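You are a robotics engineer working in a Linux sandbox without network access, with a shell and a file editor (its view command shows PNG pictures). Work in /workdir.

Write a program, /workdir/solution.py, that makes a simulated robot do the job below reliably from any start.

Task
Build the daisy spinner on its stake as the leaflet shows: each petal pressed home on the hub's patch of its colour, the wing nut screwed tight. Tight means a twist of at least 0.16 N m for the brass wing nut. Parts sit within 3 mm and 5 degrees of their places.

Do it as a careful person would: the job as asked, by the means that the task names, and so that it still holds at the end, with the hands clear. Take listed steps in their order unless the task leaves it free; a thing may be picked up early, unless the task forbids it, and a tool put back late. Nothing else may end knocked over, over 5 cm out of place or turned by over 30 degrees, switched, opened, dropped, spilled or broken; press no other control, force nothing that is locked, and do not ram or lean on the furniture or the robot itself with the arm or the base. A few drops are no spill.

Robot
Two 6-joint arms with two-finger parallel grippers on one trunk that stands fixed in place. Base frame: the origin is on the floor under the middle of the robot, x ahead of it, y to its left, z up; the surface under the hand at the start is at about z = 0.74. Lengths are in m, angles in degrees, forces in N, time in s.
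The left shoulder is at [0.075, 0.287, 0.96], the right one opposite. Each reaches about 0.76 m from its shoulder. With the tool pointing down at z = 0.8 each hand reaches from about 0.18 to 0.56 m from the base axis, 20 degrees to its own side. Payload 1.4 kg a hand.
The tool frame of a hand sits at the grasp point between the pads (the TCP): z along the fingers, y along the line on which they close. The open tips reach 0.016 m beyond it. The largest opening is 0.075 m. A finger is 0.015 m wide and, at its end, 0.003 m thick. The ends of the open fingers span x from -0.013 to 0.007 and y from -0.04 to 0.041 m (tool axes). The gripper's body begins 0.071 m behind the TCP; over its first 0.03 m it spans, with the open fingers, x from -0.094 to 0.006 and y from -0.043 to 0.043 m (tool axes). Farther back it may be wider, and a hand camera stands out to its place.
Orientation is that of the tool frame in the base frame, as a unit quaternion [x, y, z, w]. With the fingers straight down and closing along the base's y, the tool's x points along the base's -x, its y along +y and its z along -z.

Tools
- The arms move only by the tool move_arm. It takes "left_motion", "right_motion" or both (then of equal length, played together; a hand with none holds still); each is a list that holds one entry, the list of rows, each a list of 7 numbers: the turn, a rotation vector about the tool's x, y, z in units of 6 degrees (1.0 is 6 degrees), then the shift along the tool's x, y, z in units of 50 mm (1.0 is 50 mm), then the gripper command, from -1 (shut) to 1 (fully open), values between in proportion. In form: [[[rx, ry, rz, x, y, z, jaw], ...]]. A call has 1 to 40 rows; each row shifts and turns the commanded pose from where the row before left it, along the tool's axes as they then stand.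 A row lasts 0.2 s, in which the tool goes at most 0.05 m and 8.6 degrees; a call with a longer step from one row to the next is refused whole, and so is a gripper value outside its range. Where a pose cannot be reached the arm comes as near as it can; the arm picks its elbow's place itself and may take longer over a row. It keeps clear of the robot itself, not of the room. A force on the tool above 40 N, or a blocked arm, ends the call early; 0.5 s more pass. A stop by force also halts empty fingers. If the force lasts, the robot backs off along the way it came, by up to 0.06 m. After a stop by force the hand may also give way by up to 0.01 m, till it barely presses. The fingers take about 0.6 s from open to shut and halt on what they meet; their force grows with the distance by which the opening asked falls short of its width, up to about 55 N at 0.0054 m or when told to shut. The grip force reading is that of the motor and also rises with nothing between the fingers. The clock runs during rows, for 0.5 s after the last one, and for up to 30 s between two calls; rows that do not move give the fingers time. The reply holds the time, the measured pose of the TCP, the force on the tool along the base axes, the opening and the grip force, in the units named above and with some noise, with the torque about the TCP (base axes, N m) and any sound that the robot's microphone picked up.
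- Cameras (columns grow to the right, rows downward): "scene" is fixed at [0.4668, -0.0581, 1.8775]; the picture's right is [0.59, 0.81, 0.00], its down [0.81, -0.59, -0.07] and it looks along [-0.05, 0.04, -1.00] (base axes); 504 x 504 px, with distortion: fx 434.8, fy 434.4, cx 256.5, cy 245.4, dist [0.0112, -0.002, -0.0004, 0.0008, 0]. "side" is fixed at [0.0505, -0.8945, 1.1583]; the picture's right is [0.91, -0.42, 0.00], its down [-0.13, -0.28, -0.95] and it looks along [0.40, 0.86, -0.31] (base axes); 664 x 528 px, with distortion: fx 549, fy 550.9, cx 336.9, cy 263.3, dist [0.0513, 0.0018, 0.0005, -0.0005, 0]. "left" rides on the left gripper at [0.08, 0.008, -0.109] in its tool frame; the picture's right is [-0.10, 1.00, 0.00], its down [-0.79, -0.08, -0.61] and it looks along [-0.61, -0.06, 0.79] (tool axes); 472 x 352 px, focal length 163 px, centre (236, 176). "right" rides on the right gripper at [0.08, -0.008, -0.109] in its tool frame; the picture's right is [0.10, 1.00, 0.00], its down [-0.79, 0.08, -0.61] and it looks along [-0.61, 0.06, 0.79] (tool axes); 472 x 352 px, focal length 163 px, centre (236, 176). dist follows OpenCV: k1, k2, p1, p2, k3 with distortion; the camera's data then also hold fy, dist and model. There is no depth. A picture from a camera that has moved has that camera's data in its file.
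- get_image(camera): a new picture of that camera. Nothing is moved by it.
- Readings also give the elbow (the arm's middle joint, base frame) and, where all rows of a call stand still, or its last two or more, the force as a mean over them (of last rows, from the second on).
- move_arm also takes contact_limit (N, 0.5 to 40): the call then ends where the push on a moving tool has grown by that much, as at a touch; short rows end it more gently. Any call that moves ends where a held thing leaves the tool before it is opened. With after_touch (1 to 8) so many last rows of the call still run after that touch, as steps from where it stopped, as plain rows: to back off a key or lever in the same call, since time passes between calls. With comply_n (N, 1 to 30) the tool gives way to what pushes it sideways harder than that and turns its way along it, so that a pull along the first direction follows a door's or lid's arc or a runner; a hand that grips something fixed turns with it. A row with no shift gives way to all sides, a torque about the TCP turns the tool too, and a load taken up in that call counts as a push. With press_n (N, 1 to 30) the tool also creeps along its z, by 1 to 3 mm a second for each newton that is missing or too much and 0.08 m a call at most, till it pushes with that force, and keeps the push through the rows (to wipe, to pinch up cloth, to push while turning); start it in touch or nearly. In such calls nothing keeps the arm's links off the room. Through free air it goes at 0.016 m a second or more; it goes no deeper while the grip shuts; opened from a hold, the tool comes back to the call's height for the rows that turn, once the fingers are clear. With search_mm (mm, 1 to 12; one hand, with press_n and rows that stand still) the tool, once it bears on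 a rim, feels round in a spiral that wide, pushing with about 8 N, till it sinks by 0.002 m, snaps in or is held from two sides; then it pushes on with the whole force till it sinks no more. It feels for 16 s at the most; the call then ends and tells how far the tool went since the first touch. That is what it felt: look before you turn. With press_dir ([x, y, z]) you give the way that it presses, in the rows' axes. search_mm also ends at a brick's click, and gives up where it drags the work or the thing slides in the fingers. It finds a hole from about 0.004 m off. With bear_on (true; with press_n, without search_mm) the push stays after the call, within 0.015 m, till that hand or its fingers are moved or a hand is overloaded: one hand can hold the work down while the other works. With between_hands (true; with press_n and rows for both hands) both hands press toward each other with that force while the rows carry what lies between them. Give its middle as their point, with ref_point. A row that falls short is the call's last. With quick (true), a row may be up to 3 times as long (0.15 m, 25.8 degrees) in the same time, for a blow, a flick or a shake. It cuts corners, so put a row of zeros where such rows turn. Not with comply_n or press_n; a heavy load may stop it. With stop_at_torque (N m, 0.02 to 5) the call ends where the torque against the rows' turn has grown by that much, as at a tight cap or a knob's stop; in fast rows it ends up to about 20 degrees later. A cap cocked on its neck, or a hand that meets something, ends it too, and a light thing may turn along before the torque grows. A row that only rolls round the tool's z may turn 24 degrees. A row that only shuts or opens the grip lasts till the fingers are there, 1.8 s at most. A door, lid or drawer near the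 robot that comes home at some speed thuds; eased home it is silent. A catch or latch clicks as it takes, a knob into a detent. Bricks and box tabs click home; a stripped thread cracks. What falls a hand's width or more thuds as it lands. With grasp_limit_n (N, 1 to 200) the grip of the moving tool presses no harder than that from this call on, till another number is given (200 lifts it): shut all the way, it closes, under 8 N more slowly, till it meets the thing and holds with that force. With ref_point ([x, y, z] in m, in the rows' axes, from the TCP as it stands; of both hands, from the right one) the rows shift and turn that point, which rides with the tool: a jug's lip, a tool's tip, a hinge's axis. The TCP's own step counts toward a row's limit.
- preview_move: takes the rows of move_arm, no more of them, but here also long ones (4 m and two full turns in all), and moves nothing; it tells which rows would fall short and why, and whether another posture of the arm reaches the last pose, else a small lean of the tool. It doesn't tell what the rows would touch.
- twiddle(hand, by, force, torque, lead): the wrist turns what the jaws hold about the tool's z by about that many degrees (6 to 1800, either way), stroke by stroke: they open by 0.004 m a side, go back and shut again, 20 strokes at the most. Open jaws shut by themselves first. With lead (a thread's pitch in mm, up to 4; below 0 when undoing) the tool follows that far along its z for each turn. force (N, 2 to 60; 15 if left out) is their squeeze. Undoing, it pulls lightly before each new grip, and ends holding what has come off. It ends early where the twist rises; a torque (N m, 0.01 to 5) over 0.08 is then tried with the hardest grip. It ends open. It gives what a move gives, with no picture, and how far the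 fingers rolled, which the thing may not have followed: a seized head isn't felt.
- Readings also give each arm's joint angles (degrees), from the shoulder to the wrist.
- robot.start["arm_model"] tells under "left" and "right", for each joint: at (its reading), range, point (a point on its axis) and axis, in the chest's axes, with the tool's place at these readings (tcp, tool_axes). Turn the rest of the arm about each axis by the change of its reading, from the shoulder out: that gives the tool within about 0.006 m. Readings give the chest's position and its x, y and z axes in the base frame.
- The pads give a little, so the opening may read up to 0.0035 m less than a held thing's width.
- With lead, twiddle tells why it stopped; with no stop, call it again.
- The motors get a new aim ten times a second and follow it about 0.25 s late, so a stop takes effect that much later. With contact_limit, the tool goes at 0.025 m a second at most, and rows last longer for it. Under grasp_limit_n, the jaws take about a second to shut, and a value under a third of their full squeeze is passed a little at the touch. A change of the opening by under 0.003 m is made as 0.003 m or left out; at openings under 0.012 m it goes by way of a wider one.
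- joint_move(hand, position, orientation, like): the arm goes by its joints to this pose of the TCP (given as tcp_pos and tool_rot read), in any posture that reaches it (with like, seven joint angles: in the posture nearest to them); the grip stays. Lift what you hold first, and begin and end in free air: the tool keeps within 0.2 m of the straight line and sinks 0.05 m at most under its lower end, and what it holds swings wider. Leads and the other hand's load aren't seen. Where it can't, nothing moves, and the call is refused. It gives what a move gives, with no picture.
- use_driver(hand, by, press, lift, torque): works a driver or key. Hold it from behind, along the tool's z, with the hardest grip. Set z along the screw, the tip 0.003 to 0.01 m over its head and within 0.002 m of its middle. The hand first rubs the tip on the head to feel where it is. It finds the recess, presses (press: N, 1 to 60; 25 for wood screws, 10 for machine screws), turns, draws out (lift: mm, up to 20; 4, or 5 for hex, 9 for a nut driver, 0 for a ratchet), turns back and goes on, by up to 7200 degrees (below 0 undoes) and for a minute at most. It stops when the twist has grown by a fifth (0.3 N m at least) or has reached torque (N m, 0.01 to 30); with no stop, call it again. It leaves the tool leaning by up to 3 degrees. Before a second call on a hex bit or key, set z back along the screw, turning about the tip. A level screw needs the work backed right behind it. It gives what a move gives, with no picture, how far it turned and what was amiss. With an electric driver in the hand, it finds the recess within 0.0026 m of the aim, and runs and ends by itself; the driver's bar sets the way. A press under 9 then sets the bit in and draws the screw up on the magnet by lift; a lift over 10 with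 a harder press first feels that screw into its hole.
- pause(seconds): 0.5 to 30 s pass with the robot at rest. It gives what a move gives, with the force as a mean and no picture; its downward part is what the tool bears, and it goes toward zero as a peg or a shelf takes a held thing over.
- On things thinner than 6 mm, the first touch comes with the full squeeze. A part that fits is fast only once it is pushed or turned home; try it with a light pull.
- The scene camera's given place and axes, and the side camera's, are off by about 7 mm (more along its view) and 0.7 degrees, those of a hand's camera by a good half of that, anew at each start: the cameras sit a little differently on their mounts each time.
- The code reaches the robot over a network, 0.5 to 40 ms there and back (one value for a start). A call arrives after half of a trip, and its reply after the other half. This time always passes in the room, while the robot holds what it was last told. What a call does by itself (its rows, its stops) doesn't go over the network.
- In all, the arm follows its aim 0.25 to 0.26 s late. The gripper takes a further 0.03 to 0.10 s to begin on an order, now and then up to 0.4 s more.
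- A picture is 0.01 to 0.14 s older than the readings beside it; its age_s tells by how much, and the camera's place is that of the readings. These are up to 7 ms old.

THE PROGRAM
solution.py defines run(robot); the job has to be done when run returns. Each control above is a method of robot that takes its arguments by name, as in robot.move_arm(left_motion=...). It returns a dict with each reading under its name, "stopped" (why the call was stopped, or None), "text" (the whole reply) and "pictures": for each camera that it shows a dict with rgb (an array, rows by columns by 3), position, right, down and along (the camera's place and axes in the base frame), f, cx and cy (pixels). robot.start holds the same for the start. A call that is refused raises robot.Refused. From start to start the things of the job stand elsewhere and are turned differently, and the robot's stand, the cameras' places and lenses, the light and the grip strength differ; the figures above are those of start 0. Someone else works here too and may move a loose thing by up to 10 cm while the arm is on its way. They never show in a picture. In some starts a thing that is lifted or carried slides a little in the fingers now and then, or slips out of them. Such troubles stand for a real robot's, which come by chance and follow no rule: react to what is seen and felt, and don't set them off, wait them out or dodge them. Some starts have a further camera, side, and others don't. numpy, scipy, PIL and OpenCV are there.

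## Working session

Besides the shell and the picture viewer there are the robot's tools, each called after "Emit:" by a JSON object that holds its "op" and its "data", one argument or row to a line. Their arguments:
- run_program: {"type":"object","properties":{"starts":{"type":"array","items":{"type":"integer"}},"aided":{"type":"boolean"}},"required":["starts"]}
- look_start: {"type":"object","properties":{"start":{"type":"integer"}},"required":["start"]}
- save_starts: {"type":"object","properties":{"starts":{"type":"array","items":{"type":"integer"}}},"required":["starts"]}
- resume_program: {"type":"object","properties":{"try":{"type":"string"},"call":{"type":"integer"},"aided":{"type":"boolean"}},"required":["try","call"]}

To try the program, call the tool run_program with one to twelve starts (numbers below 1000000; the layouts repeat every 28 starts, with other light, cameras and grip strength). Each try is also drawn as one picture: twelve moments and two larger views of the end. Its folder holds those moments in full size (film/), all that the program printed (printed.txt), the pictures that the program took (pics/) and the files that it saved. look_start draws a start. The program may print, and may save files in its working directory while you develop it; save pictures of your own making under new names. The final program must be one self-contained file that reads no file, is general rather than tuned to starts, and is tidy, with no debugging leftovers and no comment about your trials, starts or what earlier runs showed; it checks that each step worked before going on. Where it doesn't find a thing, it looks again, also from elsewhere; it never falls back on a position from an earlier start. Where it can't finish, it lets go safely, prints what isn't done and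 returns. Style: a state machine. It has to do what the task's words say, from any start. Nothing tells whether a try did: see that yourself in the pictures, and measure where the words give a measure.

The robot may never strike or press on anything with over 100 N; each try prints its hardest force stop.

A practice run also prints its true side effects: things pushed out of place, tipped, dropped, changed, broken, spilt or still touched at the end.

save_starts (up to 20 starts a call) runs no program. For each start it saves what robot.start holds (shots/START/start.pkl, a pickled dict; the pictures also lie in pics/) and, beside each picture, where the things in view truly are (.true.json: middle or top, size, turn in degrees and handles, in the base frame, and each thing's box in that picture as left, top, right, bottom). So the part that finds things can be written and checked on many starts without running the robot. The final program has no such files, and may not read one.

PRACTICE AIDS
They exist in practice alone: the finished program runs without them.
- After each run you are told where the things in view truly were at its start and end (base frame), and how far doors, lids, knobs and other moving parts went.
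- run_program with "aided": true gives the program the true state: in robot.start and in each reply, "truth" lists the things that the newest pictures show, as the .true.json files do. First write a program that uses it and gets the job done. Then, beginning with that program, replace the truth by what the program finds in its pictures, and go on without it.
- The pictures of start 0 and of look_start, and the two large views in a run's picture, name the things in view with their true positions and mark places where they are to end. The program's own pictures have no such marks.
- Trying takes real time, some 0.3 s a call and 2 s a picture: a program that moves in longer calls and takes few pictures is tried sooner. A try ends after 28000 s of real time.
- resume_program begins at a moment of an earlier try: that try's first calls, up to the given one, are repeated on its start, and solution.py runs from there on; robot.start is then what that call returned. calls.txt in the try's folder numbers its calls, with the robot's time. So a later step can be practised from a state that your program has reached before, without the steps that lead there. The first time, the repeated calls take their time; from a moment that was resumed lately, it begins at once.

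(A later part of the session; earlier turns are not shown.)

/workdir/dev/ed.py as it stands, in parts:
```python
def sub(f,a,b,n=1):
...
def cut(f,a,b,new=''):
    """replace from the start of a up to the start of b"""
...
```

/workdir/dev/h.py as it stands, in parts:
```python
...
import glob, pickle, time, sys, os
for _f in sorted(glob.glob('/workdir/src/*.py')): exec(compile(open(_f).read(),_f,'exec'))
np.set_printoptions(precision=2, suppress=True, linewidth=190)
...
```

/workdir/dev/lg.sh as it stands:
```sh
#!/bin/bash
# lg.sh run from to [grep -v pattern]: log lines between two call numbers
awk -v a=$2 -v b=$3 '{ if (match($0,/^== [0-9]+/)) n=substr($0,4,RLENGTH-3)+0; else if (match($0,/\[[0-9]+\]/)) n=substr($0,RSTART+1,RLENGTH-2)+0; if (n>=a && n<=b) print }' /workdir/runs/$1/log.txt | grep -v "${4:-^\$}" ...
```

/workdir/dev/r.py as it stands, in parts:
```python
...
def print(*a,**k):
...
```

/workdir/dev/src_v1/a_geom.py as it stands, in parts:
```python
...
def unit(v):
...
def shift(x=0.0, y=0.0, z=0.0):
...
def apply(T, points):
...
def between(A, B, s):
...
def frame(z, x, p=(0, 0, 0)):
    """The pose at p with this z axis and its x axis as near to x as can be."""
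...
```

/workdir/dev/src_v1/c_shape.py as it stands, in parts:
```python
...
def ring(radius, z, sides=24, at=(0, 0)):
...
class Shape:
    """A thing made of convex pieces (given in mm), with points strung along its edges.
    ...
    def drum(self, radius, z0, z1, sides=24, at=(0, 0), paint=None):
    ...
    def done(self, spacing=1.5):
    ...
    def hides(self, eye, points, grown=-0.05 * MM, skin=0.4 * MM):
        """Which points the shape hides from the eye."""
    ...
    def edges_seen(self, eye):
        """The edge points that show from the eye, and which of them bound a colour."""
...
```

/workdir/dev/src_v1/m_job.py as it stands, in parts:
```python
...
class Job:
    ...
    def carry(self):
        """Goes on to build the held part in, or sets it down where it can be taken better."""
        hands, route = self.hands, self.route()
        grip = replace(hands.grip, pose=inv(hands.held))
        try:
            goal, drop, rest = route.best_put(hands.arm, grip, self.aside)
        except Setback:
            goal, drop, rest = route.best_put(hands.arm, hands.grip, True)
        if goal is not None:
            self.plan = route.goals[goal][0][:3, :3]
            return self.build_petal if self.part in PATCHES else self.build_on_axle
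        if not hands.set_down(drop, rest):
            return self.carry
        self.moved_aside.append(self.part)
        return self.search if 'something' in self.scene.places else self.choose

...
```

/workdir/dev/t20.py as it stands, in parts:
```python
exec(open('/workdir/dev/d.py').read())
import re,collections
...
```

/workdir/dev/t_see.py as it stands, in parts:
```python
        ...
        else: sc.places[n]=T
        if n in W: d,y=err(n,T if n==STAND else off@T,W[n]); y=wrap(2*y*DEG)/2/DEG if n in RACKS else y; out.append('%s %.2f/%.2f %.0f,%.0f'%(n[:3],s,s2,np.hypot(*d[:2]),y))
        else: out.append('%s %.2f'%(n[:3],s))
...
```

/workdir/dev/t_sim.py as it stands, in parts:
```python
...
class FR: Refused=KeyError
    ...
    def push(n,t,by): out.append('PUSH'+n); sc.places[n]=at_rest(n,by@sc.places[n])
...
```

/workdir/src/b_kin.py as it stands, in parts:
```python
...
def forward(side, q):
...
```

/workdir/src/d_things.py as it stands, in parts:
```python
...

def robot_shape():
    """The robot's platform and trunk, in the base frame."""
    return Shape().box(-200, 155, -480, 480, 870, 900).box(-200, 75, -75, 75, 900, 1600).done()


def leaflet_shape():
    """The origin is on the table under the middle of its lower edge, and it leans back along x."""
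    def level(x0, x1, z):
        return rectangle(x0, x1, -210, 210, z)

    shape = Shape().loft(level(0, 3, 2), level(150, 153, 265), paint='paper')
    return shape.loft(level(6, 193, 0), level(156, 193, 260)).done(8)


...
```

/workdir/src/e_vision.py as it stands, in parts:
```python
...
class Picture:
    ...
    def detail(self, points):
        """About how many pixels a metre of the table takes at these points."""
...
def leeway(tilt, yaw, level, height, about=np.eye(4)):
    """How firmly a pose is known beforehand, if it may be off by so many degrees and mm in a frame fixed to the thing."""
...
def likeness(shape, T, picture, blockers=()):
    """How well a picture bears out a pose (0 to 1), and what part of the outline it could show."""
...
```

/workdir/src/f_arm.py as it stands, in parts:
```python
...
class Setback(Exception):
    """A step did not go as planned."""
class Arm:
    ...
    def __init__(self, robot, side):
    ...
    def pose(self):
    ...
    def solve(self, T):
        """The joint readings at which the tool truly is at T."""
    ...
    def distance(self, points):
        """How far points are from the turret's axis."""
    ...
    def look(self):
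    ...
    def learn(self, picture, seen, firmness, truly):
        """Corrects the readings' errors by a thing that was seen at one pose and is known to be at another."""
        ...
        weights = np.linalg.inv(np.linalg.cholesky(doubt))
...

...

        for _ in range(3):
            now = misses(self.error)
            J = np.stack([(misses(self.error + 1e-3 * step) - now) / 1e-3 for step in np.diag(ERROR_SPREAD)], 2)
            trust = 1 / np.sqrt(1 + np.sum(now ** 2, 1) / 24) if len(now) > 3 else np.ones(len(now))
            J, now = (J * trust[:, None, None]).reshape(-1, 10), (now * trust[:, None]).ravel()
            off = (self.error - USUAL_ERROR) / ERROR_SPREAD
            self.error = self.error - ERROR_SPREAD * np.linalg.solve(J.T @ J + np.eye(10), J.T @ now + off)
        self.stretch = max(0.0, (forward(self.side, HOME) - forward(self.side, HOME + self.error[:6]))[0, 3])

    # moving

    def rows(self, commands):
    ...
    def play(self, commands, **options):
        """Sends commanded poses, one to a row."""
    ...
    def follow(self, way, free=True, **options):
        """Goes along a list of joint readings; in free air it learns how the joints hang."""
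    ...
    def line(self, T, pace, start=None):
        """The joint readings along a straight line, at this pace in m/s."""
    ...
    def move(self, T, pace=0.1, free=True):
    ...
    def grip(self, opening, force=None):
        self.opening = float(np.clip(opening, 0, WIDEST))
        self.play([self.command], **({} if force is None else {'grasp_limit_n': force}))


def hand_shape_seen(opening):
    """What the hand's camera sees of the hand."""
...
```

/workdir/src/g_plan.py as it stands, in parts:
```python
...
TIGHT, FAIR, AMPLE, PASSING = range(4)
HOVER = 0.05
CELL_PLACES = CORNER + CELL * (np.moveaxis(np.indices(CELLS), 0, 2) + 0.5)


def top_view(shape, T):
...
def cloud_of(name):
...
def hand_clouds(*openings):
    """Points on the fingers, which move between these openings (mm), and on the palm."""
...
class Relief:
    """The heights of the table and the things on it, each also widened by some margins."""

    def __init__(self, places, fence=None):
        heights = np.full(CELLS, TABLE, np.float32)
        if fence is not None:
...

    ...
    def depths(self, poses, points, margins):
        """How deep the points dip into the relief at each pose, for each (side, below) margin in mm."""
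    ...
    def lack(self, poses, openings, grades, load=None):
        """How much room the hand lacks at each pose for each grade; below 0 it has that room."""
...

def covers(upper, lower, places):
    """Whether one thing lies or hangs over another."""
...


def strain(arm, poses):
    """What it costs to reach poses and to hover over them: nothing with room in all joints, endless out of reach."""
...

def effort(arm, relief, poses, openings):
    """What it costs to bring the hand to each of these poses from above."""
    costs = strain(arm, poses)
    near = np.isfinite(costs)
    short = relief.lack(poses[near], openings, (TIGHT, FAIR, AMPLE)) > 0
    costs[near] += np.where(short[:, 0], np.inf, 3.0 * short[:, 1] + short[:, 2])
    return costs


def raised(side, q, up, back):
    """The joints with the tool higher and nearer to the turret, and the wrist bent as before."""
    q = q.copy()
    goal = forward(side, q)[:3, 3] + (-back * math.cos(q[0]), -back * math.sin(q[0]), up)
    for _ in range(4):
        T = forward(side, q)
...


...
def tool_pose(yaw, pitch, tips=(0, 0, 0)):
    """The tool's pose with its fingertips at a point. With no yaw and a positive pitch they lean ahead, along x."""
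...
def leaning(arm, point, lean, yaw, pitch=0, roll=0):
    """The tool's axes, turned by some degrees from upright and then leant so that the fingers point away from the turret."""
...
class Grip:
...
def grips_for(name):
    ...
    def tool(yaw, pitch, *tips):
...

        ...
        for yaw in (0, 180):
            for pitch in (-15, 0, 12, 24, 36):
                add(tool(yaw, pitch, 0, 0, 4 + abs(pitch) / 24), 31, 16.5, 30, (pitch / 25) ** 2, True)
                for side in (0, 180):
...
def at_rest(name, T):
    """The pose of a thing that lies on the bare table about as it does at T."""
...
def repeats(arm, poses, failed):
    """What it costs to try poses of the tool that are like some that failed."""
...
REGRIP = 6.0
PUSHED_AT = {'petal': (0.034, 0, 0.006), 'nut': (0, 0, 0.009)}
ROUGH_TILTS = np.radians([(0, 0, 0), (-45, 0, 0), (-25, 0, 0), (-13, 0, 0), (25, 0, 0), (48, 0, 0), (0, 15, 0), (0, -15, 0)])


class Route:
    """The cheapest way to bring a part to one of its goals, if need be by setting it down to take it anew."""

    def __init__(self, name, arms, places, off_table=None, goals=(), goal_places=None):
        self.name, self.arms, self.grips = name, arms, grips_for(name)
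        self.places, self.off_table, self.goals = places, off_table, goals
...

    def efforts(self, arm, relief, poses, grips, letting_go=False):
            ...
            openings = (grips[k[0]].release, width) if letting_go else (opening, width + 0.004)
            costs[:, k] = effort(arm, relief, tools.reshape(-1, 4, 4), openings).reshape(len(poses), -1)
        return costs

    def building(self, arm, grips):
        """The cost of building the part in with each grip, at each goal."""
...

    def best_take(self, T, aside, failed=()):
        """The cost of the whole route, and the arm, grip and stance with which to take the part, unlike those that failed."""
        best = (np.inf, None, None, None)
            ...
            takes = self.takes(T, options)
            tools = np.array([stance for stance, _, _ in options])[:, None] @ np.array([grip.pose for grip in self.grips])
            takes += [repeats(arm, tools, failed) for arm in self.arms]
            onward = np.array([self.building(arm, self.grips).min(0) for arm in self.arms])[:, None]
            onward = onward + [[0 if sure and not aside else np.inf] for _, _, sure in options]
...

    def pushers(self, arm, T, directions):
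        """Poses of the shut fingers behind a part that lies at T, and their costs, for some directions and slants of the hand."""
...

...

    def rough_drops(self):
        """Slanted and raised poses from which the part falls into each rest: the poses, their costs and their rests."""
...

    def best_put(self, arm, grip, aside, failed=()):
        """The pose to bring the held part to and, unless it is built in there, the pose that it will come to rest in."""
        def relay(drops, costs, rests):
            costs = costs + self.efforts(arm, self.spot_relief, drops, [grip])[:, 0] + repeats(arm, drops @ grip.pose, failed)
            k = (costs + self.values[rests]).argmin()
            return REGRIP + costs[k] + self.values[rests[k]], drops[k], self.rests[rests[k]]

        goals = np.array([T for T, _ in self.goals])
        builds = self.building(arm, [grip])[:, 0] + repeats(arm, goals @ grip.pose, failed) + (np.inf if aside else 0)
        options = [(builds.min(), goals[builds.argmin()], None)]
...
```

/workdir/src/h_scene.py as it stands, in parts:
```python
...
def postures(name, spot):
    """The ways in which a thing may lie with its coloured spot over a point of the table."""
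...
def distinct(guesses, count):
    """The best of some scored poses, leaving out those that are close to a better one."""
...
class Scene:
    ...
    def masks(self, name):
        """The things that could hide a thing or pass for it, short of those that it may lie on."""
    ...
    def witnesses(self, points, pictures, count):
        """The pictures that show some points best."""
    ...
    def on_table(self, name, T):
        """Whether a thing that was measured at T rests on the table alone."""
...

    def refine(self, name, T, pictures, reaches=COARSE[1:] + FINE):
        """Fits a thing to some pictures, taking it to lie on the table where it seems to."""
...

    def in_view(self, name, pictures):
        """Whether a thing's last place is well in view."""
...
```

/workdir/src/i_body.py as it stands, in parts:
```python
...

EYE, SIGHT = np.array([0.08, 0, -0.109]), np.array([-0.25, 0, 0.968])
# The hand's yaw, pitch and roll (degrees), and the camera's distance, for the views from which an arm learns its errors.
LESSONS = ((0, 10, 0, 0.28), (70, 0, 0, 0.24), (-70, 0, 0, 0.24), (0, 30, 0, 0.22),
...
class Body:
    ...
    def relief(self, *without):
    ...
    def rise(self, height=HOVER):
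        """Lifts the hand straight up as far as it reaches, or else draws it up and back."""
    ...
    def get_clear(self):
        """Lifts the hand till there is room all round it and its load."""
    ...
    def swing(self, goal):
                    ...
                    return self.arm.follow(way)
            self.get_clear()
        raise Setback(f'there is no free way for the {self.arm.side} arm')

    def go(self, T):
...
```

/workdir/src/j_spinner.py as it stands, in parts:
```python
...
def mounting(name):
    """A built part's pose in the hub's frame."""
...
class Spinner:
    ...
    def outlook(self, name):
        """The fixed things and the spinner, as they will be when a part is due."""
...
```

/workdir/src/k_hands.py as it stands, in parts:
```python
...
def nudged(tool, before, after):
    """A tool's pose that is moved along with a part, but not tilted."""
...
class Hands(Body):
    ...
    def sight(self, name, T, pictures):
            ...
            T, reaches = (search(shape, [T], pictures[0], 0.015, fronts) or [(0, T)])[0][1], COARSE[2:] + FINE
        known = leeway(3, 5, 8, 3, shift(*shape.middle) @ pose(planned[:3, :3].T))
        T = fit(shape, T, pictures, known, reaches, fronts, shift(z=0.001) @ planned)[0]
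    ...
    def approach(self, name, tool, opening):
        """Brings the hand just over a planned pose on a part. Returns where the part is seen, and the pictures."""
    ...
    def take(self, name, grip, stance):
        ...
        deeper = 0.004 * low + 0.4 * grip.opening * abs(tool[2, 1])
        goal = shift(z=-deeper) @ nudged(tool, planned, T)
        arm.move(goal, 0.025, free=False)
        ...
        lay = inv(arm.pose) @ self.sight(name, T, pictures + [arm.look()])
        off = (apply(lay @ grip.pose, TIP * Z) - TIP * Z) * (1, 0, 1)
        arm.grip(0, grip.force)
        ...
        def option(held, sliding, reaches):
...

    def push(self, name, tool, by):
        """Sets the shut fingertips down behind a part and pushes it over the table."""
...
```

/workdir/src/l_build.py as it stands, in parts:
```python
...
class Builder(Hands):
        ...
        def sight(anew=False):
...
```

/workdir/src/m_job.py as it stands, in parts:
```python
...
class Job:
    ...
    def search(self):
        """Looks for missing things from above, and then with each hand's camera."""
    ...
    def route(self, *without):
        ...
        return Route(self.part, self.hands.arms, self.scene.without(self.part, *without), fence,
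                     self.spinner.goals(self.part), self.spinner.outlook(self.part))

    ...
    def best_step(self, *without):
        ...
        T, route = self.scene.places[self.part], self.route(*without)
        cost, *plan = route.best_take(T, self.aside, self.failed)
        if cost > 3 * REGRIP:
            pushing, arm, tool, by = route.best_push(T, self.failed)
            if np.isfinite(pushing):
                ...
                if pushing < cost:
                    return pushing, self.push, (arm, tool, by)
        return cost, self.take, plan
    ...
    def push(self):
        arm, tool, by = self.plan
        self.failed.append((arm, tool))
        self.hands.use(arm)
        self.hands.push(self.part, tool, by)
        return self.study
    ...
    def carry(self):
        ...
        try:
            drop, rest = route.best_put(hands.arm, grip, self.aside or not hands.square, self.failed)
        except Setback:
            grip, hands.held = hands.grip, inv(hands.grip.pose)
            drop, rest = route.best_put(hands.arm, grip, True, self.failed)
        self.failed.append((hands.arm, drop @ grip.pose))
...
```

```bash
cd /workdir && cp -r src dev/src_v2 && python3 dev/t5.py > /tmp/before.txt 2>&1; python3 - <<'E'
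exec(open('dev/ed.py').read())
cut('h',"    def refine(self, name, T, pictures","    def in_view(",'''    def refine(self, name, T, picture):
        """Fits a thing to a picture, taking it to lie on the table where it seems to."""
        shape, fronts, reaches = SHAPES[name], self.fronts(name, T), COARSE[1:] + FINE
        about, close = shift(*shape.middle), picture.detail(apply(T, shape.middle)) > 450
        if name not in (*RACKS, STAND):
            T = fit(shape, T, [picture], leeway(12, 12, 12, 8 if close else 1, about @ pose(T[:3, :3].T)), reaches, fronts)[0]
            rest, reaches = at_rest(name, T), FINE
            if not self.on_table(name, T):
                return T
            T = shift(z=(apply(T, shape.middle) - apply(rest, shape.middle))[2]) @ rest
        tilt, height = {STAND: (0.05, 0.2), **dict.fromkeys(RACKS, (0.3, 1.5))}.get(name, (3, 1))
        return fit(shape, T, [picture], leeway(tilt, 10, 20, height, about @ pose(T[:3, :3].T)), reaches, fronts)[0]

    def find(self, name, pictures, spots):
        """The best score and pose of a thing whose coloured spot is near one of some points."""
        guesses = []
        for spot in spots:
            for picture in self.witnesses(ring(SHAPES[name].radius / 2, 0, 6) + spot, pictures, 1):
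                found = search(SHAPES[name], postures(name, spot), picture, max(0.025, 2 * MM * SPOTS[name][1]), self.masks(name))
                guesses += [(score + (rank == 0), self.raised(name, T, picture.pose[:3, 3])) for rank, (score, T) in enumerate(found[:6])]
        return max((self.weigh(name, T, pictures) for T in distinct(guesses, 3 + len(spots))), key=lambda option: option[0], default=(0.0, None))

    def weigh(self, name, guess, pictures):
        """The score of a guess and its pose, once it is fitted to each of the pictures that show it best."""
        T, total, scores, parts = guess, 1e-9, [0.0], [0.05]
        for picture in self.witnesses(apply(guess, SHAPES[name].hull[::5]), pictures, 3):
            fitted = self.refine(name, T, picture)
            score, part = likeness(SHAPES[name], fitted, picture, self.fronts(name, fitted))
            scores.append(score)
            parts.append(part)
            total += part * score ** 4
            T = between(T, fitted, part * score ** 4 / total)
        score = np.average(scores, weights=parts) * min(1, max(parts) / 0.4)
        if name != STAND and 'stake' in self.places:
            score *= 1 - np.mean(SHAPES['stake'].distance(apply(inv(self.places['stake']) @ T, cloud_of(name))) < 0.004)
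        return float(score), T

''')
E
python3 dev/t5.py > /tmp/after.txt 2>&1; for f in before after; do echo $f; python3 - $f <<'E'
import sys,re
L=open(f'/tmp/{sys.argv[1]}.txt').read().split('\n')
for l in L:
    if '|' in l: print(l.split()[0],l.split()[2],[x for x in l.split('|') if '!' in x or 'LOST' in x], 'min',min(re.findall(r' (0\.\d\d)',l)))
    elif l: print(l)
E
done
```

```text
before
0 7.6s ['hub 0.67 !4,0,0', 'yel 0.71 !5,1,-1', 'red 0.72 !3,1,-0', 'blu 0.81 !5,1,-1'] min 0.67
30 8.8s ['hub 0.57 !3,0,0', 'yel 0.89 !4,1,0', 'pur 0.70 !3,4,-2', 'gre 0.72 !4,1,-1', 'nut 0.81 !5,0,-1'] min 0.57
32 7.5s ['hub 0.66 !3,0,0', 'yel 0.70 !5,1,-0', 'red 0.79 !6,3,-0', 'blu 0.87 !4,1,-1', 'gre 0.76 !4,1,-0', 'cen 0.62 !2,0,0'] min 0.62
33 9.2s ['hub 0.57 !4,0,0', 'yel 0.78 !5,2,9', 'ora 0.61 !3,0,-0', 'pur 0.60 !2,3,-1', 'gre 0.70 !4,2,-0', 'nut 0.53 !1,0,-1'] min 0.53
35 7.3s ['hub 0.73 !4,0,-0', 'ora 0.74 !4,3,0', 'pur 0.75 !4,4,-0', 'gre 0.84 !5,1,-0', 'cen 0.66 !3,0,0', 'nut 0.78 !5,0,-1'] min 0.66
36 8.2s ['hub 0.74 !4,0,-0', 'yel 0.75 !4,5,-2', 'ora 0.61 !2,1,-1', 'red 0.71 !4,1,0', 'pur 0.77 !4,1,0', 'blu 0.79 !3,-0,-7'] min 0.61
37 9.1s ['hub 0.48 !3,0,-0'] min 0.48
38 8.4s ['hub 0.85 !4,0,-0', 'yel 0.80 !3,1,-1', 'ora 0.60 !2,1,-1', 'red 0.86 !4,1,-0', 'blu 0.79 !4,1,-18', 'gre 0.82 !4,-1,-0'] min 0.60
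39 7.4s ['hub 0.68 !4,0,0', 'yel 0.82 !5,5,12', 'ora 0.79 !4,2,0', 'gre 0.85 !4,1,-0', 'cen 0.84 !5,0,0'] min 0.68
46 7.9s ['hub 0.60 !3,0,1', 'yel 0.71 !5,1,0', 'ora 0.63 !0,-2,-24', 'red 0.80 !6,1,-0', 'blu 0.79 !3,1,-1', 'cen 0.81 !7,0,0', 'nut 0.68 !3,0,-1'] min 0.60
47 8.3s ['hub 0.79 !4,0,0', 'ora 0.59 !3,1,-1', 'red 0.73 !4,1,0'] min 0.59
51 8.5s ['hub 0.73 !3,0,0', 'yel 0.86 !6,1,0', 'ora 0.81 !2,3,-0', 'cen 0.49 !4,0,0', 'nut 0.82 !3,0,-0'] min 0.49
52 7.4s ['pur 0.77 !1,3,-2', 'blu 0.79 !5,1,-1', 'gre 0.75 !2,4,0', 'cen 0.79 !4,0,0'] min 0.66
after
0 8.1s ['hub 0.79 !4,0,-0', 'yel 0.88 !5,1,0', 'red 0.85 !3,1,2', 'pur 0.77 !3,-2,2', 'blu 0.85 !4,1,-1'] min 0.73
30 8.3s ['hub 0.78 !4,0,0', 'yel 0.92 !4,1,0', 'pur 0.79 !4,0,-2', 'blu 0.81 !3,-0,-2', 'gre 0.89 !4,1,0', 'nut 0.86 !5,0,-0'] min 0.78
32 8.0s ['yel 0.90 !5,1,1', 'ora 0.81 !4,1,-1', 'red 0.88 !6,1,-0', 'blu 0.90 !4,1,-1'] min 0.72
33 8.2s ['hub 0.67 !4,0,0', 'yel 0.90 !5,-1,9', 'ora 0.71 !5,-4,1', 'pur 0.70 !3,-1,0', 'blu 0.84 !4,1,-2', 'gre 0.83 !4,-3,-0', 'nut 0.60 !2,0,-1'] min 0.60
35 8.1s ['hub 0.86 !3,0,-1', 'ora 0.88 !3,0,1', 'pur 0.87 !4,1,0', 'gre 0.89 !5,-0,-0', 'nut 0.84 !4,0,-0'] min 0.84
36 8.8s ['hub 0.83 !3,0,-0', 'ora 0.69 !4,1,-2', 'pur 0.79 !5,-1,1', 'blu 0.88 !2,-3,-7'] min 0.69
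37 10.4s ['hub 0.48 !3,0,-0', 'ora 0.87 !4,1,-0'] min 0.48
38 8.5s ['hub 0.87 !4,0,-0', 'yel 0.87 !3,1,-0', 'red 0.89 !5,1,-1', 'blu 0.85 !4,-2,-20', 'gre 0.86 !4,-1,-0'] min 0.67
39 8.7s ['hub 0.87 !3,0,-0', 'yel 0.91 !4,2,12', 'ora 0.88 !4,1,1', 'gre 0.87 !3,1,0', 'cen 0.95 !5,0,0'] min 0.80
46 8.2s ['yel 0.88 !4,1,0', 'ora 0.68 !2,-5,-26', 'red 0.90 !6,1,-0', 'cen 0.97 !8,0,0'] min 0.68
47 9.3s ['hub 0.81 !3,0,0', 'pur 0.86 !2,-3,2'] min 0.80
51 9.3s ['yel 0.87 !6,1,0', 'red 0.88 !2,-3,-2', 'cen 0.50 !4,0,0'] min 0.50
52 9.0s ['blu 0.90 !5,1,-1', 'cen 0.97 !3,0,0'] min 0.80
```

```bash
cd /workdir && cat > dev/t21.py <<'E'
exec(open('/workdir/dev/d.py').read())
H=SHAPES['hub']
for pitch in (0,12,24,30,36):
    G=tool_pose(math.pi,pitch*DEG,np.array([1,0,5.5])*MM); out=[]
    for h in (0.05,0.022,0.012,0.002):
        P=mounting('red')@shift(z=h); eye=(P@G@MOUNTS['left'])[:3,3]; k,_=H.edges_seen(eye); pts=H.points[k]
        hid=SHAPES['red'].hides(apply(inv(P),eye),apply(inv(P),pts)); hf=hand_shape_seen(0.0133).hides(apply(inv(P@G),eye),apply(inv(P@G),pts))
        out.append('%.2f/%.2f'%(hid.mean(),(hid|hf).mean()))
    print(pitch,out)
E
python3 dev/t21.py; grep -h "best_put" runs/042_start*/log.txt | grep "None) *$" | grep -o "G(p[-0-9]* [^)]* o2[28])" | cut -d' ' -f1 | sort | uniq -c | tr '\n' ' '; W=150 dev/lg.sh 042_start15 0 240 "settle" | grep -A7 "push orange" | cut -c1-120 | head -20; grep best_push runs/042_start15/log.txt | head -3 | cut -c1-220
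```

```text
0 ['0.25/0.38', '0.16/0.43', '0.14/0.48', '0.13/0.51']
12 ['0.35/0.40', '0.18/0.37', '0.15/0.40', '0.13/0.45']
24 ['0.51/0.51', '0.28/0.36', '0.19/0.35', '0.13/0.39']
30 ['0.62/0.62', '0.36/0.41', '0.22/0.33', '0.15/0.37']
36 ['0.74/0.74', '0.48/0.50', '0.31/0.39', '0.18/0.34']
      1 G(p-0       1 G(p-12       3 G(p-13       4 G(p-14       1 G(p-16       1 G(p-18       1 G(p-2       1 G(p-20       1 G(p-22       1 G(p-23       5 G(p-24       3 G(p-25      12 G(p-26       3 G(p-27       1 G(p-3       1 G(p-35       4 G(p-38       1 G(p-39       1 G(p-41       1 G(p-8       1 G(p-9       1 G(p1    [128] best_push [ 60.6   0.  -13.  669.9  -9.2 741.6] -> (28.55,left,[156.   52.  180.  657.4  54.8 756.6],[  0.   0.   0.  15. -26.   0.]) 
```

```bash
cd /workdir && python3 - <<'E'
exec(open('dev/ed.py').read())
# robot's body
cut('c',"def robot_shape():","def leaflet_shape",'''def robot_shape():
    """The robot's platform, trunk and the feet of its arms, in the base frame."""
    shape = Shape().box(-200, 158, -430, 430, 840, 868).box(-200, 75, -75, 75, 868, 1600)
    return shape.drum(50, 868, 1010, 12, (60, 300)).drum(50, 868, 1010, 12, (60, -300)).done()


''')
sub('g','''    def __init__(self, places, fence=None):
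        heights = np.full(CELLS, TABLE, np.float32)''','''    def __init__(self, places, fence=None, floor=TABLE):
        heights = np.full(CELLS, floor, np.float32)''')
sub('g','''def covers(upper, lower, places):''','''ROBOT_ALONE = Relief({'robot': np.eye(4)}, floor=0.0)


def covers(upper, lower, places):''')
cut('g',"def effort(arm","def raised(",'''def effort(arm, relief, poses, openings):
    """What it costs to bring the hand to each of these poses from above."""
    costs = strain(arm, poses)
    near = np.isfinite(costs)
    short = relief.lack(poses[near], openings, (TIGHT, FAIR, AMPLE)) > 0
    costs[near] += np.where(short[:, 0], np.inf, 3.0 * short[:, 1] + short[:, 2])
    # The robot keeps the hand off its own body by the readings, not by where the hand truly is.
    near = np.isfinite(costs) & (np.minimum(poses[:, 0, 3], poses[:, 0, :3] @ EYE + poses[:, 0, 3]) < 0.21)
    as_read = np.array([forward(arm.side, q) for q in arm.solve(poses[near])]).reshape(-1, 4, 4)
    costs[near] += np.where(ROBOT_ALONE.lack(as_read, openings, (FAIR,))[:, 0] > 0, np.inf, 0)
    return costs


''')
sub('g',"HOVER = 0.05\n","HOVER = 0.05\n# The hand camera's place in the tool's frame, and the way in which it has a clear view.\nEYE, SIGHT = np.array([0.08, 0, -0.109]), np.array([-0.25, 0, 0.968])\n")
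sub('i',"EYE, SIGHT = np.array([0.08, 0, -0.109]), np.array([-0.25, 0, 0.968])\n","")
sub('g',"for pitch in (-15, 0, 12, 24, 36):\n                add(tool(yaw, pitch, 0, 0, 4 + abs(pitch) / 24), 31, 16.5, 30, (pitch / 25) ** 2, True)",
 "for pitch in (-27, -15, 0, 12, 24, 36):\n                add(tool(yaw, pitch, 0, 0, 4 + abs(pitch) / 24), 31, 16.5, 30, (pitch / 25) ** 2, pitch > -20)")
# failed poses count everywhere
sub('g',"""    def __init__(self, name, arms, places, off_table=None, goals=(), goal_places=None):
        self.name, self.arms, self.grips = name, arms, grips_for(name)""","""    def __init__(self, name, arms, places, off_table=None, goals=(), goal_places=None, failed=()):
        self.name, self.arms, self.grips, self.failed = name, arms, grips_for(name), failed""")
sub('g',"""openings).reshape(len(poses), -1)
        return costs
""","""openings).reshape(len(poses), -1)
            costs[:, k] += repeats(arm, tools, self.failed)
        return costs
""")
sub('g','''    def best_take(self, T, aside, failed=()):
        """The cost of the whole route, and the arm, grip and stance with which to take the part, unlike those that failed."""''','''    def best_take(self, T, aside):
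        """The cost of the whole route, and the arm, grip and stance with which to take the part."""''')
sub('g','''            tools = np.array([stance for stance, _, _ in options])[:, None] @ np.array([grip.pose for grip in self.grips])
            takes += [repeats(arm, tools, failed) for arm in self.arms]
''','')
sub('g',"def best_put(self, arm, grip, aside, failed=()):","def best_put(self, arm, grip, aside):")
sub('g',"[grip])[:, 0] + repeats(arm, drops @ grip.pose, failed)\n","[grip])[:, 0]\n")
sub('g'," + repeats(arm, goals @ grip.pose, failed) + (np.inf if aside else 0)"," + (np.inf if aside else 0)")
sub('g',"PUSHED_AT = {'petal': (0.034, 0, 0.006), 'nut': (0, 0, 0.009)}\n","""PUSHES = np.arange(0, 0.095, 0.01)
# The lean and the yaw (degrees) with which the shut fingers may push.
SLANTS = [(lean, yaw) for lean in (-25, -12, 0, 15, 30, 42, 52, 58) for yaw in (0, -45, 45, -90, 90)]
""")
sub('g','''class Route:''','''def shoves(name, T):
    """The points at which a part may be pushed, the directions, and how each of them moves it step by step.

    A petal that is pushed at its bar swings about the place where its blade rests.
    """
    if name in PATCHES:
        pivot, aside = apply(T, 0.08 * X), unit(np.cross(Z, T[:3, 0]))
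        options = [(apply(T, (x, 0, 0.006)), -sense * aside, [about(pivot, rot(Z * sense * length / 0.07)) for length in PUSHES])
                   for x in (0, 0.014, 0.026) for sense in (1, -1)]
    else:
        options = [(apply(T, 0.009 * Z), direction, [shift(*length * direction) for length in PUSHES]) for direction in ring(1, 0)]
    return [np.array(column) for column in zip(*options)]


class Route:''')
cut('g',"    def pushers(self","    def rough_drops",'''    def pushers(self, arm, T, points, directions, moves):
        """The poses of the shut fingers for each shove, each slant of the hand and each step, and the slants' costs."""
        fingers = hand_clouds(0)[0]
        tools = np.array([pose(leaning(arm, points[0], *slant)) @ shift(z=-TIP) for slant in SLANTS])
        tools[:, 2, 3] += [TABLE + 0.002 - apply(tool, fingers)[:, 2].min() for tool in tools]
        backs = np.array([[shift(*(point - back * direction)[:2]) for back in np.arange(0.075, 0, -0.003)]
                          for point, direction in zip(points, directions)])
        poses = backs[:, None] @ tools[:, None]
        touching = Relief({self.name: T}).depths(poses.reshape(-1, 4, 4), fingers[fingers[:, 2] > -0.04], ((4, 0),)) > 0
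        last = np.maximum(touching.reshape(poses.shape[:3]).argmax(2) - 1, 0)
        poses = np.take_along_axis(poses, last[..., None, None, None], 2).repeat(len(PUSHES), 2)
        poses[..., :3, 3] += (np.einsum('ksij,kj->ksi', moves[..., :3, :3], points) + moves[..., :3, 3] - points[:, None])[:, None]
        return poses, np.where(last > 0, [(lean / 45) ** 2 + abs(yaw) / 180 for lean, yaw in SLANTS], np.inf)

    def awkwardness(self, poses):
        """How far some poses of the part lie out of the band in which the arms work well."""
        farness = np.min([arm.distance(poses[..., :3, 3]) for arm in self.arms], 0)
        return np.maximum(0, farness - 0.55) + np.maximum(0, 0.27 - poses[..., 0, 3])

    def best_push(self, T):
        """The cost of pushing the part to where it is better to take, the arm, its poses, and how the part is moved."""
        points, directions, moves = shoves(self.name, T)
        fenced, best = Relief(self.places, self.off_table), (np.inf, None, None, None)
        dips = fenced.depths((moves @ T).reshape(-1, 4, 4), cloud_of(self.name), ((0, -2.5), (8, -2.5))).reshape(*moves.shape[:2], 2)
        caught = np.maximum.accumulate(dips[..., 0] > np.maximum(0, dips[0, 0, 0] + 0.0025 - PUSHES / 5), 1)
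        values = np.where(caught, np.inf, 25 * PUSHES + 0.4 * np.cumsum(dips[..., 1] > 0, 1))
        values[:, :2] = values[:, 4::2] = np.inf
        free = np.isfinite(values)
        if not free.any():
            return best
        ends = moves[free] @ at_rest(self.name, T)
        takes = [(self.efforts(arm, self.relief, ends, self.grips) + [grip.cost for grip in self.grips]).min(1) for arm in self.arms]
        nearer = np.where(self.awkwardness(ends) < self.awkwardness(T) - 0.01, 12 + 100 * self.awkwardness(ends), np.inf)
        values[free] += np.min([*takes, nearer], 0)
        for arm in self.arms:
            poses, costs = self.pushers(arm, T, points, directions, moves)
            efforts = effort(arm, self.relief, poses.reshape(-1, 4, 4), (0,)).reshape(poses.shape[:3])
            costs = (costs + repeats(arm, poses[:, :, 0], self.failed))[..., None] + values[:, None] + np.maximum.accumulate(efforts, 2)
            shove, slant, step = np.unravel_index(costs.argmin(), costs.shape)
            if costs.min() < best[0]:
                best = (float(costs.min()), arm, poses[shove, slant, :step + 1], moves[shove, step])
        return best

''')
# hands
cut('k',"    def push(self, name",None,'''    def push(self, name, tools, by):
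        """Sets the shut fingertips down behind a part and pushes it over the table."""
        arm, planned = self.arm, self.scene.places[name]
        T = self.approach(name, tools[0], 0.0)[0]
        tips = apply(tools[0], TIP * Z)
        tools = shift(*apply(T @ inv(planned), tips) - tips) @ np.array([*tools, between(*tools[-2:], 1.5), tools[-1]])
        arm.move(shift(z=-0.001) @ tools[0], 0.025, free=False)
        if arm.pose[2, 3] > tools[0][2, 3] + 0.005:
            raise Setback(f'the fingertips did not get down behind the {name}')
        self.scene.places[name] = at_rest(name, by @ planned)
        arm.follow([q for start, end in zip(tools, tools[1:]) for q in arm.line(end, 0.03, start)], free=False)
        self.rise()
''')
cut('k',"        goal = shift(z=-deeper) @ nudged(tool, planned, T)","        off = (apply",'''        for _ in range(3):
            aim = nudged(tool, planned, T)
            arm.move(shift(z=-deeper) @ aim, 0.025, free=False)
            pictures = [pictures[-1], arm.look()]
            T = self.sight(name, T, pictures)
            if gap(nudged(tool, planned, T), aim)[0] < 0.002:
                break
        if np.linalg.norm(apply(arm.pose, TIP * Z) - apply(aim, TIP * Z)) > 0.005:
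            raise Setback(f'the fingers did not get down beside the {name}')
        lay = inv(arm.pose) @ T
''')
sub('k',"known = leeway(3, 5, 8, 3, shift","known = leeway(4, 5, 8, 3 if name == 'nut' else 6, shift")
sub('f','''        self.opening = float(np.clip(opening, 0, WIDEST))
        self.play([self.command], **({} if force is None else {'grasp_limit_n': force}))''','''        """Moves the fingers. A part that shifts between them may halt them once."""
        self.opening = float(np.clip(opening, 0, WIDEST))
        options = {} if force is None else {'grasp_limit_n': force}
        try:
            self.play([self.command], **options)
        except Setback:
            self.play([self.command], **options)''')
sub('i','''            self.get_clear()
        raise Setback(f'there is no free way''','''            self.get_clear()
            self.arm.grip(self.arm.opening)
        raise Setback(f'there is no free way''')
# job
sub('m',"self.spinner.outlook(self.part))","self.spinner.outlook(self.part), self.failed)")
sub('m',"route.best_take(T, self.aside, self.failed)","route.best_take(T, self.aside)")
sub('m',"pushing, arm, tool, by = route.best_push(T, self.failed)","pushing, arm, tools, by = route.best_push(T)")
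sub('m',"return pushing, self.push, (arm, tool, by)","return pushing, self.push, (arm, tools, by)")
sub('m',"""        arm, tool, by = self.plan
        self.failed.append((arm, tool))
        self.hands.use(arm)
        self.hands.push(self.part, tool, by)""","""        arm, tools, by = self.plan
        self.failed.append((arm, tools[0]))
        self.hands.use(arm)
        self.hands.push(self.part, tools, by)""")
sub('m',"self.aside or not hands.square, self.failed)","self.aside or not hands.square)")
sub('m',"grip, True, self.failed)","grip, True)")
E
cat dev/t_sim.py | grep -n "push"; (timeout 550 python3 dev/t_sim.py 3 14 15 9 4 20 24 &  timeout 550 python3 dev/t_sim.py 1 8 11 21 26 27 6; wait) 2>&1 | cut -c1-200
```

```text
11:    def push(n,t,by): out.append('PUSH'+n); sc.places[n]=at_rest(n,by@sc.places[n])
12:    h.take,h.set_down,h.push=take,sd,push
3 15s 13 pur-lv cen-lv hub-l yel-r ora-l red-rv red-l pur-l blu-l gre-l cen-l nut-lv nut-l
1 21s 15 pur-lv blu-rv cen-rv hub-l yel-rv yel-r ora-l red-r pur-l blu-l gre-l cen-l nut-lv nut-lv nut-l
8 16s 15 ora-lv PUSHnut nut-lv hub-l yel-rv yel-l ora-l cen-lv red-l pur-l blu-rv blu-l gre-l cen-l nut-l
14 26s 18 pur-lv nut-lv PUSHorange ora-lv hub-l yel-rv yel-l ora-l cen-lv red-l pur-l blu-rv blu-l gre-lv gre-l cen-l nut-lv nut-l
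11 13s 14 pur-rv blu-rv red-rv hub-r yel-rv yel-l ora-l red-r pur-r blu-r gre-l cen-r nut-rv nut-l
15 18s 15 pur-lv nut-rv red-rv ora-rv hub-l yel-r ora-r red-l pur-l blu-rv blu-l gre-lv gre-r cen-l nut-r
21 17s 13 ora-lv hub-l yel-rv yel-l ora-l red-r pur-lv pur-l blu-r gre-l cen-l nut-rv nut-l
9 22s 17 pur-lv cen-lv ora-l!v PUSHred red-lv hub-l yel-l ora-l red-l pur-l blu-rv blu-l gre-lv gre-l cen-l nut-lv nut-l
4 4s 4 blu-rv cen-lv PUSHorange FAIL there is no way to get hold of the orange
26 21s 16 ora-lv cen-rv hub-l yel-l ora-l red-rv red-l pur-lv pur-l blu-rv blu-l gre-lv gre-l cen-l nut-rv nut-l
20 14s 15 ora-lv red-lv pur-lv blu-lv hub-l yel-rv yel-l ora-l red-l pur-l blu-l gre-l cen-r nut-rv nut-l
27 23s 15 pur-lv cen-rv hub-l yel-l ora-l red-r pur-l blu-rv blu-l gre-lv gre-l cen-l nut-rv nut-rv nut-l
24 20s 15 PUSHnut nut-lv red-rv ora-lv hub-l yel-r ora-l red-l pur-lv pur-r blu-rv blu-l gre-l cen-l nut-l
6 15s 15 blu-rv cen-rv ora-rv hub-r yel-r ora-r red-rv red-r pur-lv pur-r blu-r gre-l cen-r nut-rv nut-rTraceback (most recent call last):
  File "<stdin>", line 3, in <module>
  File "<string>", line 7, in cut
AssertionError: ('/workdir/src/c_shape.py', 0, 'def robot_shape():')
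```

```bash
cd /workdir && d=$(ls -td /tmp/bash_jobs.*/* | sed -n 2p); ls $d; grep -l "ROBOT_ALONE" -r /tmp/bash_jobs.*/ 2>/dev/null | head
```

```text
dev
pics
runs
shots
solution.py
src
start0
view
```

```bash
cd /workdir && cat > dev/ed.py <<'E'
import glob as _g
def _file(a):
    F=[f for f in sorted(_g.glob('/workdir/src/*.py')) if a in open(f).read()]
    n=sum(open(f).read().count(a) for f in F)
    if n!=1: print('!! SKIPPED',n,'matches:',a[:70]); return None
    return F[0]
def sub(a,b):
    f=_file(a)
    if f: s=open(f).read(); open(f,'w').write(s.replace(a,b))
def cut(a,b,new=''):
    """replace from the start of a up to the start of b (None: end of file)"""
    f=_file(a)
    if not f: return
    s=open(f).read(); i=s.index(a); j=len(s) if b is None else s.find(b,i+1)
    if j<0: print('!! SKIPPED no end',b[:60]); return
    open(f,'w').write(s[:i]+new+s[j:])
E
python3 - <<'E'
exec(open('dev/ed.py').read())
cut("def robot_shape():","def leaflet_shape",'''def robot_shape():
    """The robot's platform, its trunk and the feet of its arms, in the base frame."""
    shape = Shape().box(-200, 158, -430, 430, 840, 868).box(-200, 75, -75, 75, 868, 1600)
    return shape.drum(50, 868, 1010, 12, (60, 300)).drum(50, 868, 1010, 12, (60, -300)).done()


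''')
sub('''    def __init__(self, places, fence=None):
        heights = np.full(CELLS, TABLE, np.float32)''','''    def __init__(self, places, fence=None, floor=TABLE):
        heights = np.full(CELLS, floor, np.float32)''')
sub('''def covers(upper, lower, places):''','''ROBOT_ALONE = Relief({'robot': np.eye(4)}, floor=0.0)


def covers(upper, lower, places):''')
sub('''3.0 * short[:, 1] + short[:, 2])
''','''3.0 * short[:, 1] + short[:, 2])
    # The robot keeps the hand off its own body by the readings, not by where the hand truly is.
    near = np.isfinite(costs) & (poses[:, 0, 3] + np.minimum(0, poses[:, 0, :3] @ EYE) < 0.25)
    as_read = np.array([forward(arm.side, q) for q in arm.solve(poses[near])]).reshape(-1, 4, 4)
    costs[near] += np.where(ROBOT_ALONE.lack(as_read, openings, (FAIR,))[:, 0] > 0, np.inf, 0)
''')
sub("EYE, SIGHT = np.array([0.08, 0, -0.109]), np.array([-0.25, 0, 0.968])\n","")
sub("HOVER = 0.05\n","HOVER = 0.05\n# The hand camera's place in the tool's frame, and the way in which it has a clear view.\nEYE, SIGHT = np.array([0.08, 0, -0.109]), np.array([-0.25, 0, 0.968])\n")
sub("(-15, 0, 12, 24, 36):\n                add(tool(yaw, pitch, 0, 0, 4 + abs(pitch) / 24), 31, 16.5, 30, (pitch / 25) ** 2, True)",
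 "(-27, -15, 0, 12, 24, 36):\n                add(tool(yaw, pitch, 0, 0, 4 + abs(pitch) / 24), 31, 16.5, 30, (pitch / 25) ** 2, pitch > -20)")
sub("""goal_places=None):
        self.name, self.arms, self.grips = name, arms, grips_for(name)""","""goal_places=None, failed=()):
        self.name, self.arms, self.grips, self.failed = name, arms, grips_for(name), failed""")
sub("""openings).reshape(len(poses), -1)
""","""openings).reshape(len(poses), -1)
            costs[:, k] += repeats(arm, tools, self.failed)
""")
sub("best_take(self, T, aside, failed=())","best_take(self, T, aside)")
sub("take the part, unlike those that failed.","take the part.")
cut("            tools = np.array([stance for stance, _, _ in options])[:, None]","            onward = np.array([self.building")
sub("def best_put(self, arm, grip, aside, failed=()):","def best_put(self, arm, grip, aside):")
sub(" + repeats(arm, drops @ grip.pose, failed)","")
sub(" + repeats(arm, goals @ grip.pose, failed)","")
sub("PUSHED_AT = {'petal': (0.034, 0, 0.006), 'nut': (0, 0, 0.009)}\n","""PUSHES = np.arange(0, 0.095, 0.01)
# The lean and the yaw (degrees) with which the shut fingers may push.
SLANTS = [(lean, yaw) for lean in (-25, -12, 0, 15, 30, 42, 52, 58) for yaw in (0, -45, 45, -90, 90)]
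""")
sub('''class Route:''','''def shoves(name, T):
    """The points at which a part may be pushed, the directions, and how each of them moves it step by step.

    A petal that is pushed at its bar swings about the place where its blade rests.
    """
    if name in PATCHES:
        pivot, aside = apply(T, 0.08 * X), unit(np.cross(Z, T[:3, 0]))
        options = [(apply(T, (x, 0, 0.006)), -sense * aside, [about(pivot, rot(Z * sense * length / 0.07)) for length in PUSHES])
                   for x in (0, 0.014, 0.026) for sense in (1, -1)]
    else:
        options = [(apply(T, 0.009 * Z), direction, [shift(*length * direction) for length in PUSHES]) for direction in ring(1, 0)]
    return [np.array(column) for column in zip(*options)]


class Route:''')
cut("    def pushers(self","    def rough_drops",'''    def pushers(self, arm, T, points, directions, moves):
        """The poses of the shut fingers for each shove, each slant of the hand and each step, and the slants' costs."""
        fingers = hand_clouds(0)[0]
        tools = np.array([pose(leaning(arm, points[0], *slant)) @ shift(z=-TIP) for slant in SLANTS])
        tools[:, 2, 3] += [TABLE + 0.002 - apply(tool, fingers)[:, 2].min() for tool in tools]
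        backs = np.array([[shift(*(point - back * direction)[:2]) for back in np.arange(0.075, 0, -0.003)]
                          for point, direction in zip(points, directions)])
        poses = backs[:, None] @ tools[:, None]
        touching = Relief({self.name: T}).depths(poses.reshape(-1, 4, 4), fingers[fingers[:, 2] > -0.04], ((4, 0),)) > 0
        last = np.maximum(touching.reshape(poses.shape[:3]).argmax(2) - 1, 0)
        poses = np.take_along_axis(poses, last[..., None, None, None], 2).repeat(len(PUSHES), 2)
        poses[..., :3, 3] += (np.einsum('ksij,kj->ksi', moves[..., :3, :3], points) + moves[..., :3, 3] - points[:, None])[:, None]
        return poses, np.where(last > 0, [(lean / 45) ** 2 + abs(yaw) / 180 for lean, yaw in SLANTS], np.inf)

    def awkwardness(self, poses):
        """How far some poses of the part lie out of the band in which the arms work well."""
        farness = np.min([arm.distance(poses[..., :3, 3]) for arm in self.arms], 0)
        return np.maximum(0, farness - 0.55) + np.maximum(0, 0.27 - poses[..., 0, 3])

    def best_push(self, T):
        """The cost of pushing the part to where it is better to take, the arm, its poses, and how the part is moved."""
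        points, directions, moves = shoves(self.name, T)
        fenced, best = Relief(self.places, self.off_table), (np.inf, None, None, None)
        dips = fenced.depths((moves @ T).reshape(-1, 4, 4), cloud_of(self.name), ((0, -2.5), (8, -2.5))).reshape(*moves.shape[:2], 2)
        caught = np.maximum.accumulate(dips[..., 0] > np.maximum(0, dips[0, 0, 0] + 0.0025 - PUSHES / 5), 1)
        values = np.where(caught, np.inf, 25 * PUSHES + 0.4 * np.cumsum(dips[..., 1] > 0, 1))
        values[:, :2] = values[:, 4::2] = np.inf
        free = np.isfinite(values)
        if not free.any():
            return best
        ends = moves[free] @ at_rest(self.name, T)
        takes = [(self.efforts(arm, self.relief, ends, self.grips) + [grip.cost for grip in self.grips]).min(1) for arm in self.arms]
        nearer = np.where(self.awkwardness(ends) < self.awkwardness(T) - 0.01, 12 + 100 * self.awkwardness(ends), np.inf)
        values[free] += np.min([*takes, nearer], 0)
        for arm in self.arms:
            poses, costs = self.pushers(arm, T, points, directions, moves)
            efforts = effort(arm, self.relief, poses.reshape(-1, 4, 4), (0,)).reshape(poses.shape[:3])
            costs = (costs + repeats(arm, poses[:, :, 0], self.failed))[..., None] + values[:, None] + np.maximum.accumulate(efforts, 2)
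            shove, slant, step = np.unravel_index(costs.argmin(), costs.shape)
            if costs.min() < best[0]:
                best = (float(costs.min()), arm, poses[shove, slant, :step + 1], moves[shove, step])
        return best

''')
cut("    def push(self, name",None,'''    def push(self, name, tools, by):
        """Sets the shut fingertips down behind a part and pushes it over the table."""
        arm, planned = self.arm, self.scene.places[name]
        T = self.approach(name, tools[0], 0.0)[0]
        tips = apply(tools[0], TIP * Z)
        tools = shift(*apply(T @ inv(planned), tips) - tips) @ np.array([*tools, between(*tools[-2:], 1.5), tools[-1]])
        arm.move(shift(z=-0.001) @ tools[0], 0.025, free=False)
        if arm.pose[2, 3] > tools[0][2, 3] + 0.005:
            raise Setback(f'the fingertips did not get down behind the {name}')
        self.scene.places[name] = at_rest(name, by @ planned)
        arm.follow([q for start, end in zip(tools, tools[1:]) for q in arm.line(end, 0.03, start)], free=False)
        self.rise()
''')
cut("        goal = shift(z=-deeper) @ nudged(tool, planned, T)","        off = (apply",'''        for _ in range(3):
            aim = nudged(tool, planned, T)
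            arm.move(shift(z=-deeper) @ aim, 0.025, free=False)
            pictures = [pictures[-1], arm.look()]
            T = self.sight(name, T, pictures)
            if gap(nudged(tool, planned, T), aim)[0] < 0.002:
                break
        if np.linalg.norm(apply(arm.pose, TIP * Z) - apply(aim, TIP * Z)) > 0.005:
            raise Setback(f'the fingers did not get down beside the {name}')
        lay = inv(arm.pose) @ T
''')
sub("known = leeway(3, 5, 8, 3, shift","known = leeway(4, 5, 8, 3 if name == 'nut' else 6, shift")
sub('''        self.opening = float(np.clip(opening, 0, WIDEST))
        self.play([self.command], **({} if force is None else {'grasp_limit_n': force}))''','''        """Moves the fingers. A part that shifts between them may halt them once."""
        self.opening = float(np.clip(opening, 0, WIDEST))
        options = {} if force is None else {'grasp_limit_n': force}
        try:
            self.play([self.command], **options)
        except Setback:
            self.play([self.command], **options)''')
sub('''            self.get_clear()
        raise Setback(f'there is no free way''','''            self.get_clear()
            self.arm.grip(self.arm.opening)
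        raise Setback(f'there is no free way''')
sub("self.spinner.outlook(self.part))","self.spinner.outlook(self.part), self.failed)")
sub("route.best_take(T, self.aside, self.failed)","route.best_take(T, self.aside)")
sub("pushing, arm, tool, by = route.best_push(T, self.failed)","pushing, arm, tools, by = route.best_push(T)")
sub("self.push, (arm, tool, by)","self.push, (arm, tools, by)")
sub("""        arm, tool, by = self.plan
        self.failed.append((arm, tool))
        self.hands.use(arm)
        self.hands.push(self.part, tool, by)""","""        arm, tools, by = self.plan
        self.failed.append((arm, tools[0]))
        self.hands.use(arm)
        self.hands.push(self.part, tools, by)""")
sub("self.aside or not hands.square, self.failed)","self.aside or not hands.square)")
sub("grip, True, self.failed)","grip, True)")
E
(timeout 550 python3 dev/t_sim.py 3 14 15 9 &  timeout 550 python3 dev/t_sim.py 4 20 24 8; wait) 2>&1 | cut -c1-200
```

```text
4 7s 3 blu-rv cen-lv FAIL there is no way to get hold of the orange
20 19s 15 ora-lv red-lv pur-lv blu-lv hub-l yel-rv yel-l ora-l red-l pur-l blu-l gre-l cen-r nut-rv nut-l
3 30s 14 pur-lv cen-lv hub-l yel-r ora-l red-rv red-l pur-l blu-l gre-l cen-l PUSHnut nut-lv nut-l
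24 28s 15 PUSHnut nut-lv red-rv ora-lv hub-l yel-r ora-l red-l pur-lv pur-r blu-rv blu-r gre-l cen-l nut-l
14 29s 18 pur-lv nut-lv PUSHorange ora-l!v hub-l yel-rv yel-l ora-r cen-lv red-l pur-l blu-rv blu-l gre-lv gre-l cen-l nut-lv nut-l
8 19s 15 ora-lv PUSHnut nut-lv hub-l yel-rv yel-l ora-l cen-lv red-l pur-l blu-rv blu-l gre-l cen-l nut-l
15 20s 15 pur-lv nut-rv red-rv ora-rv hub-l yel-r ora-r red-l pur-l blu-rv blu-l gre-lv gre-r cen-l nut-r
9 25s 17 pur-lv cen-lv ora-l!v PUSHred red-lv hub-l yel-l ora-l red-l pur-l blu-rv blu-l gre-lv gre-l cen-l nut-lv nut-l
```

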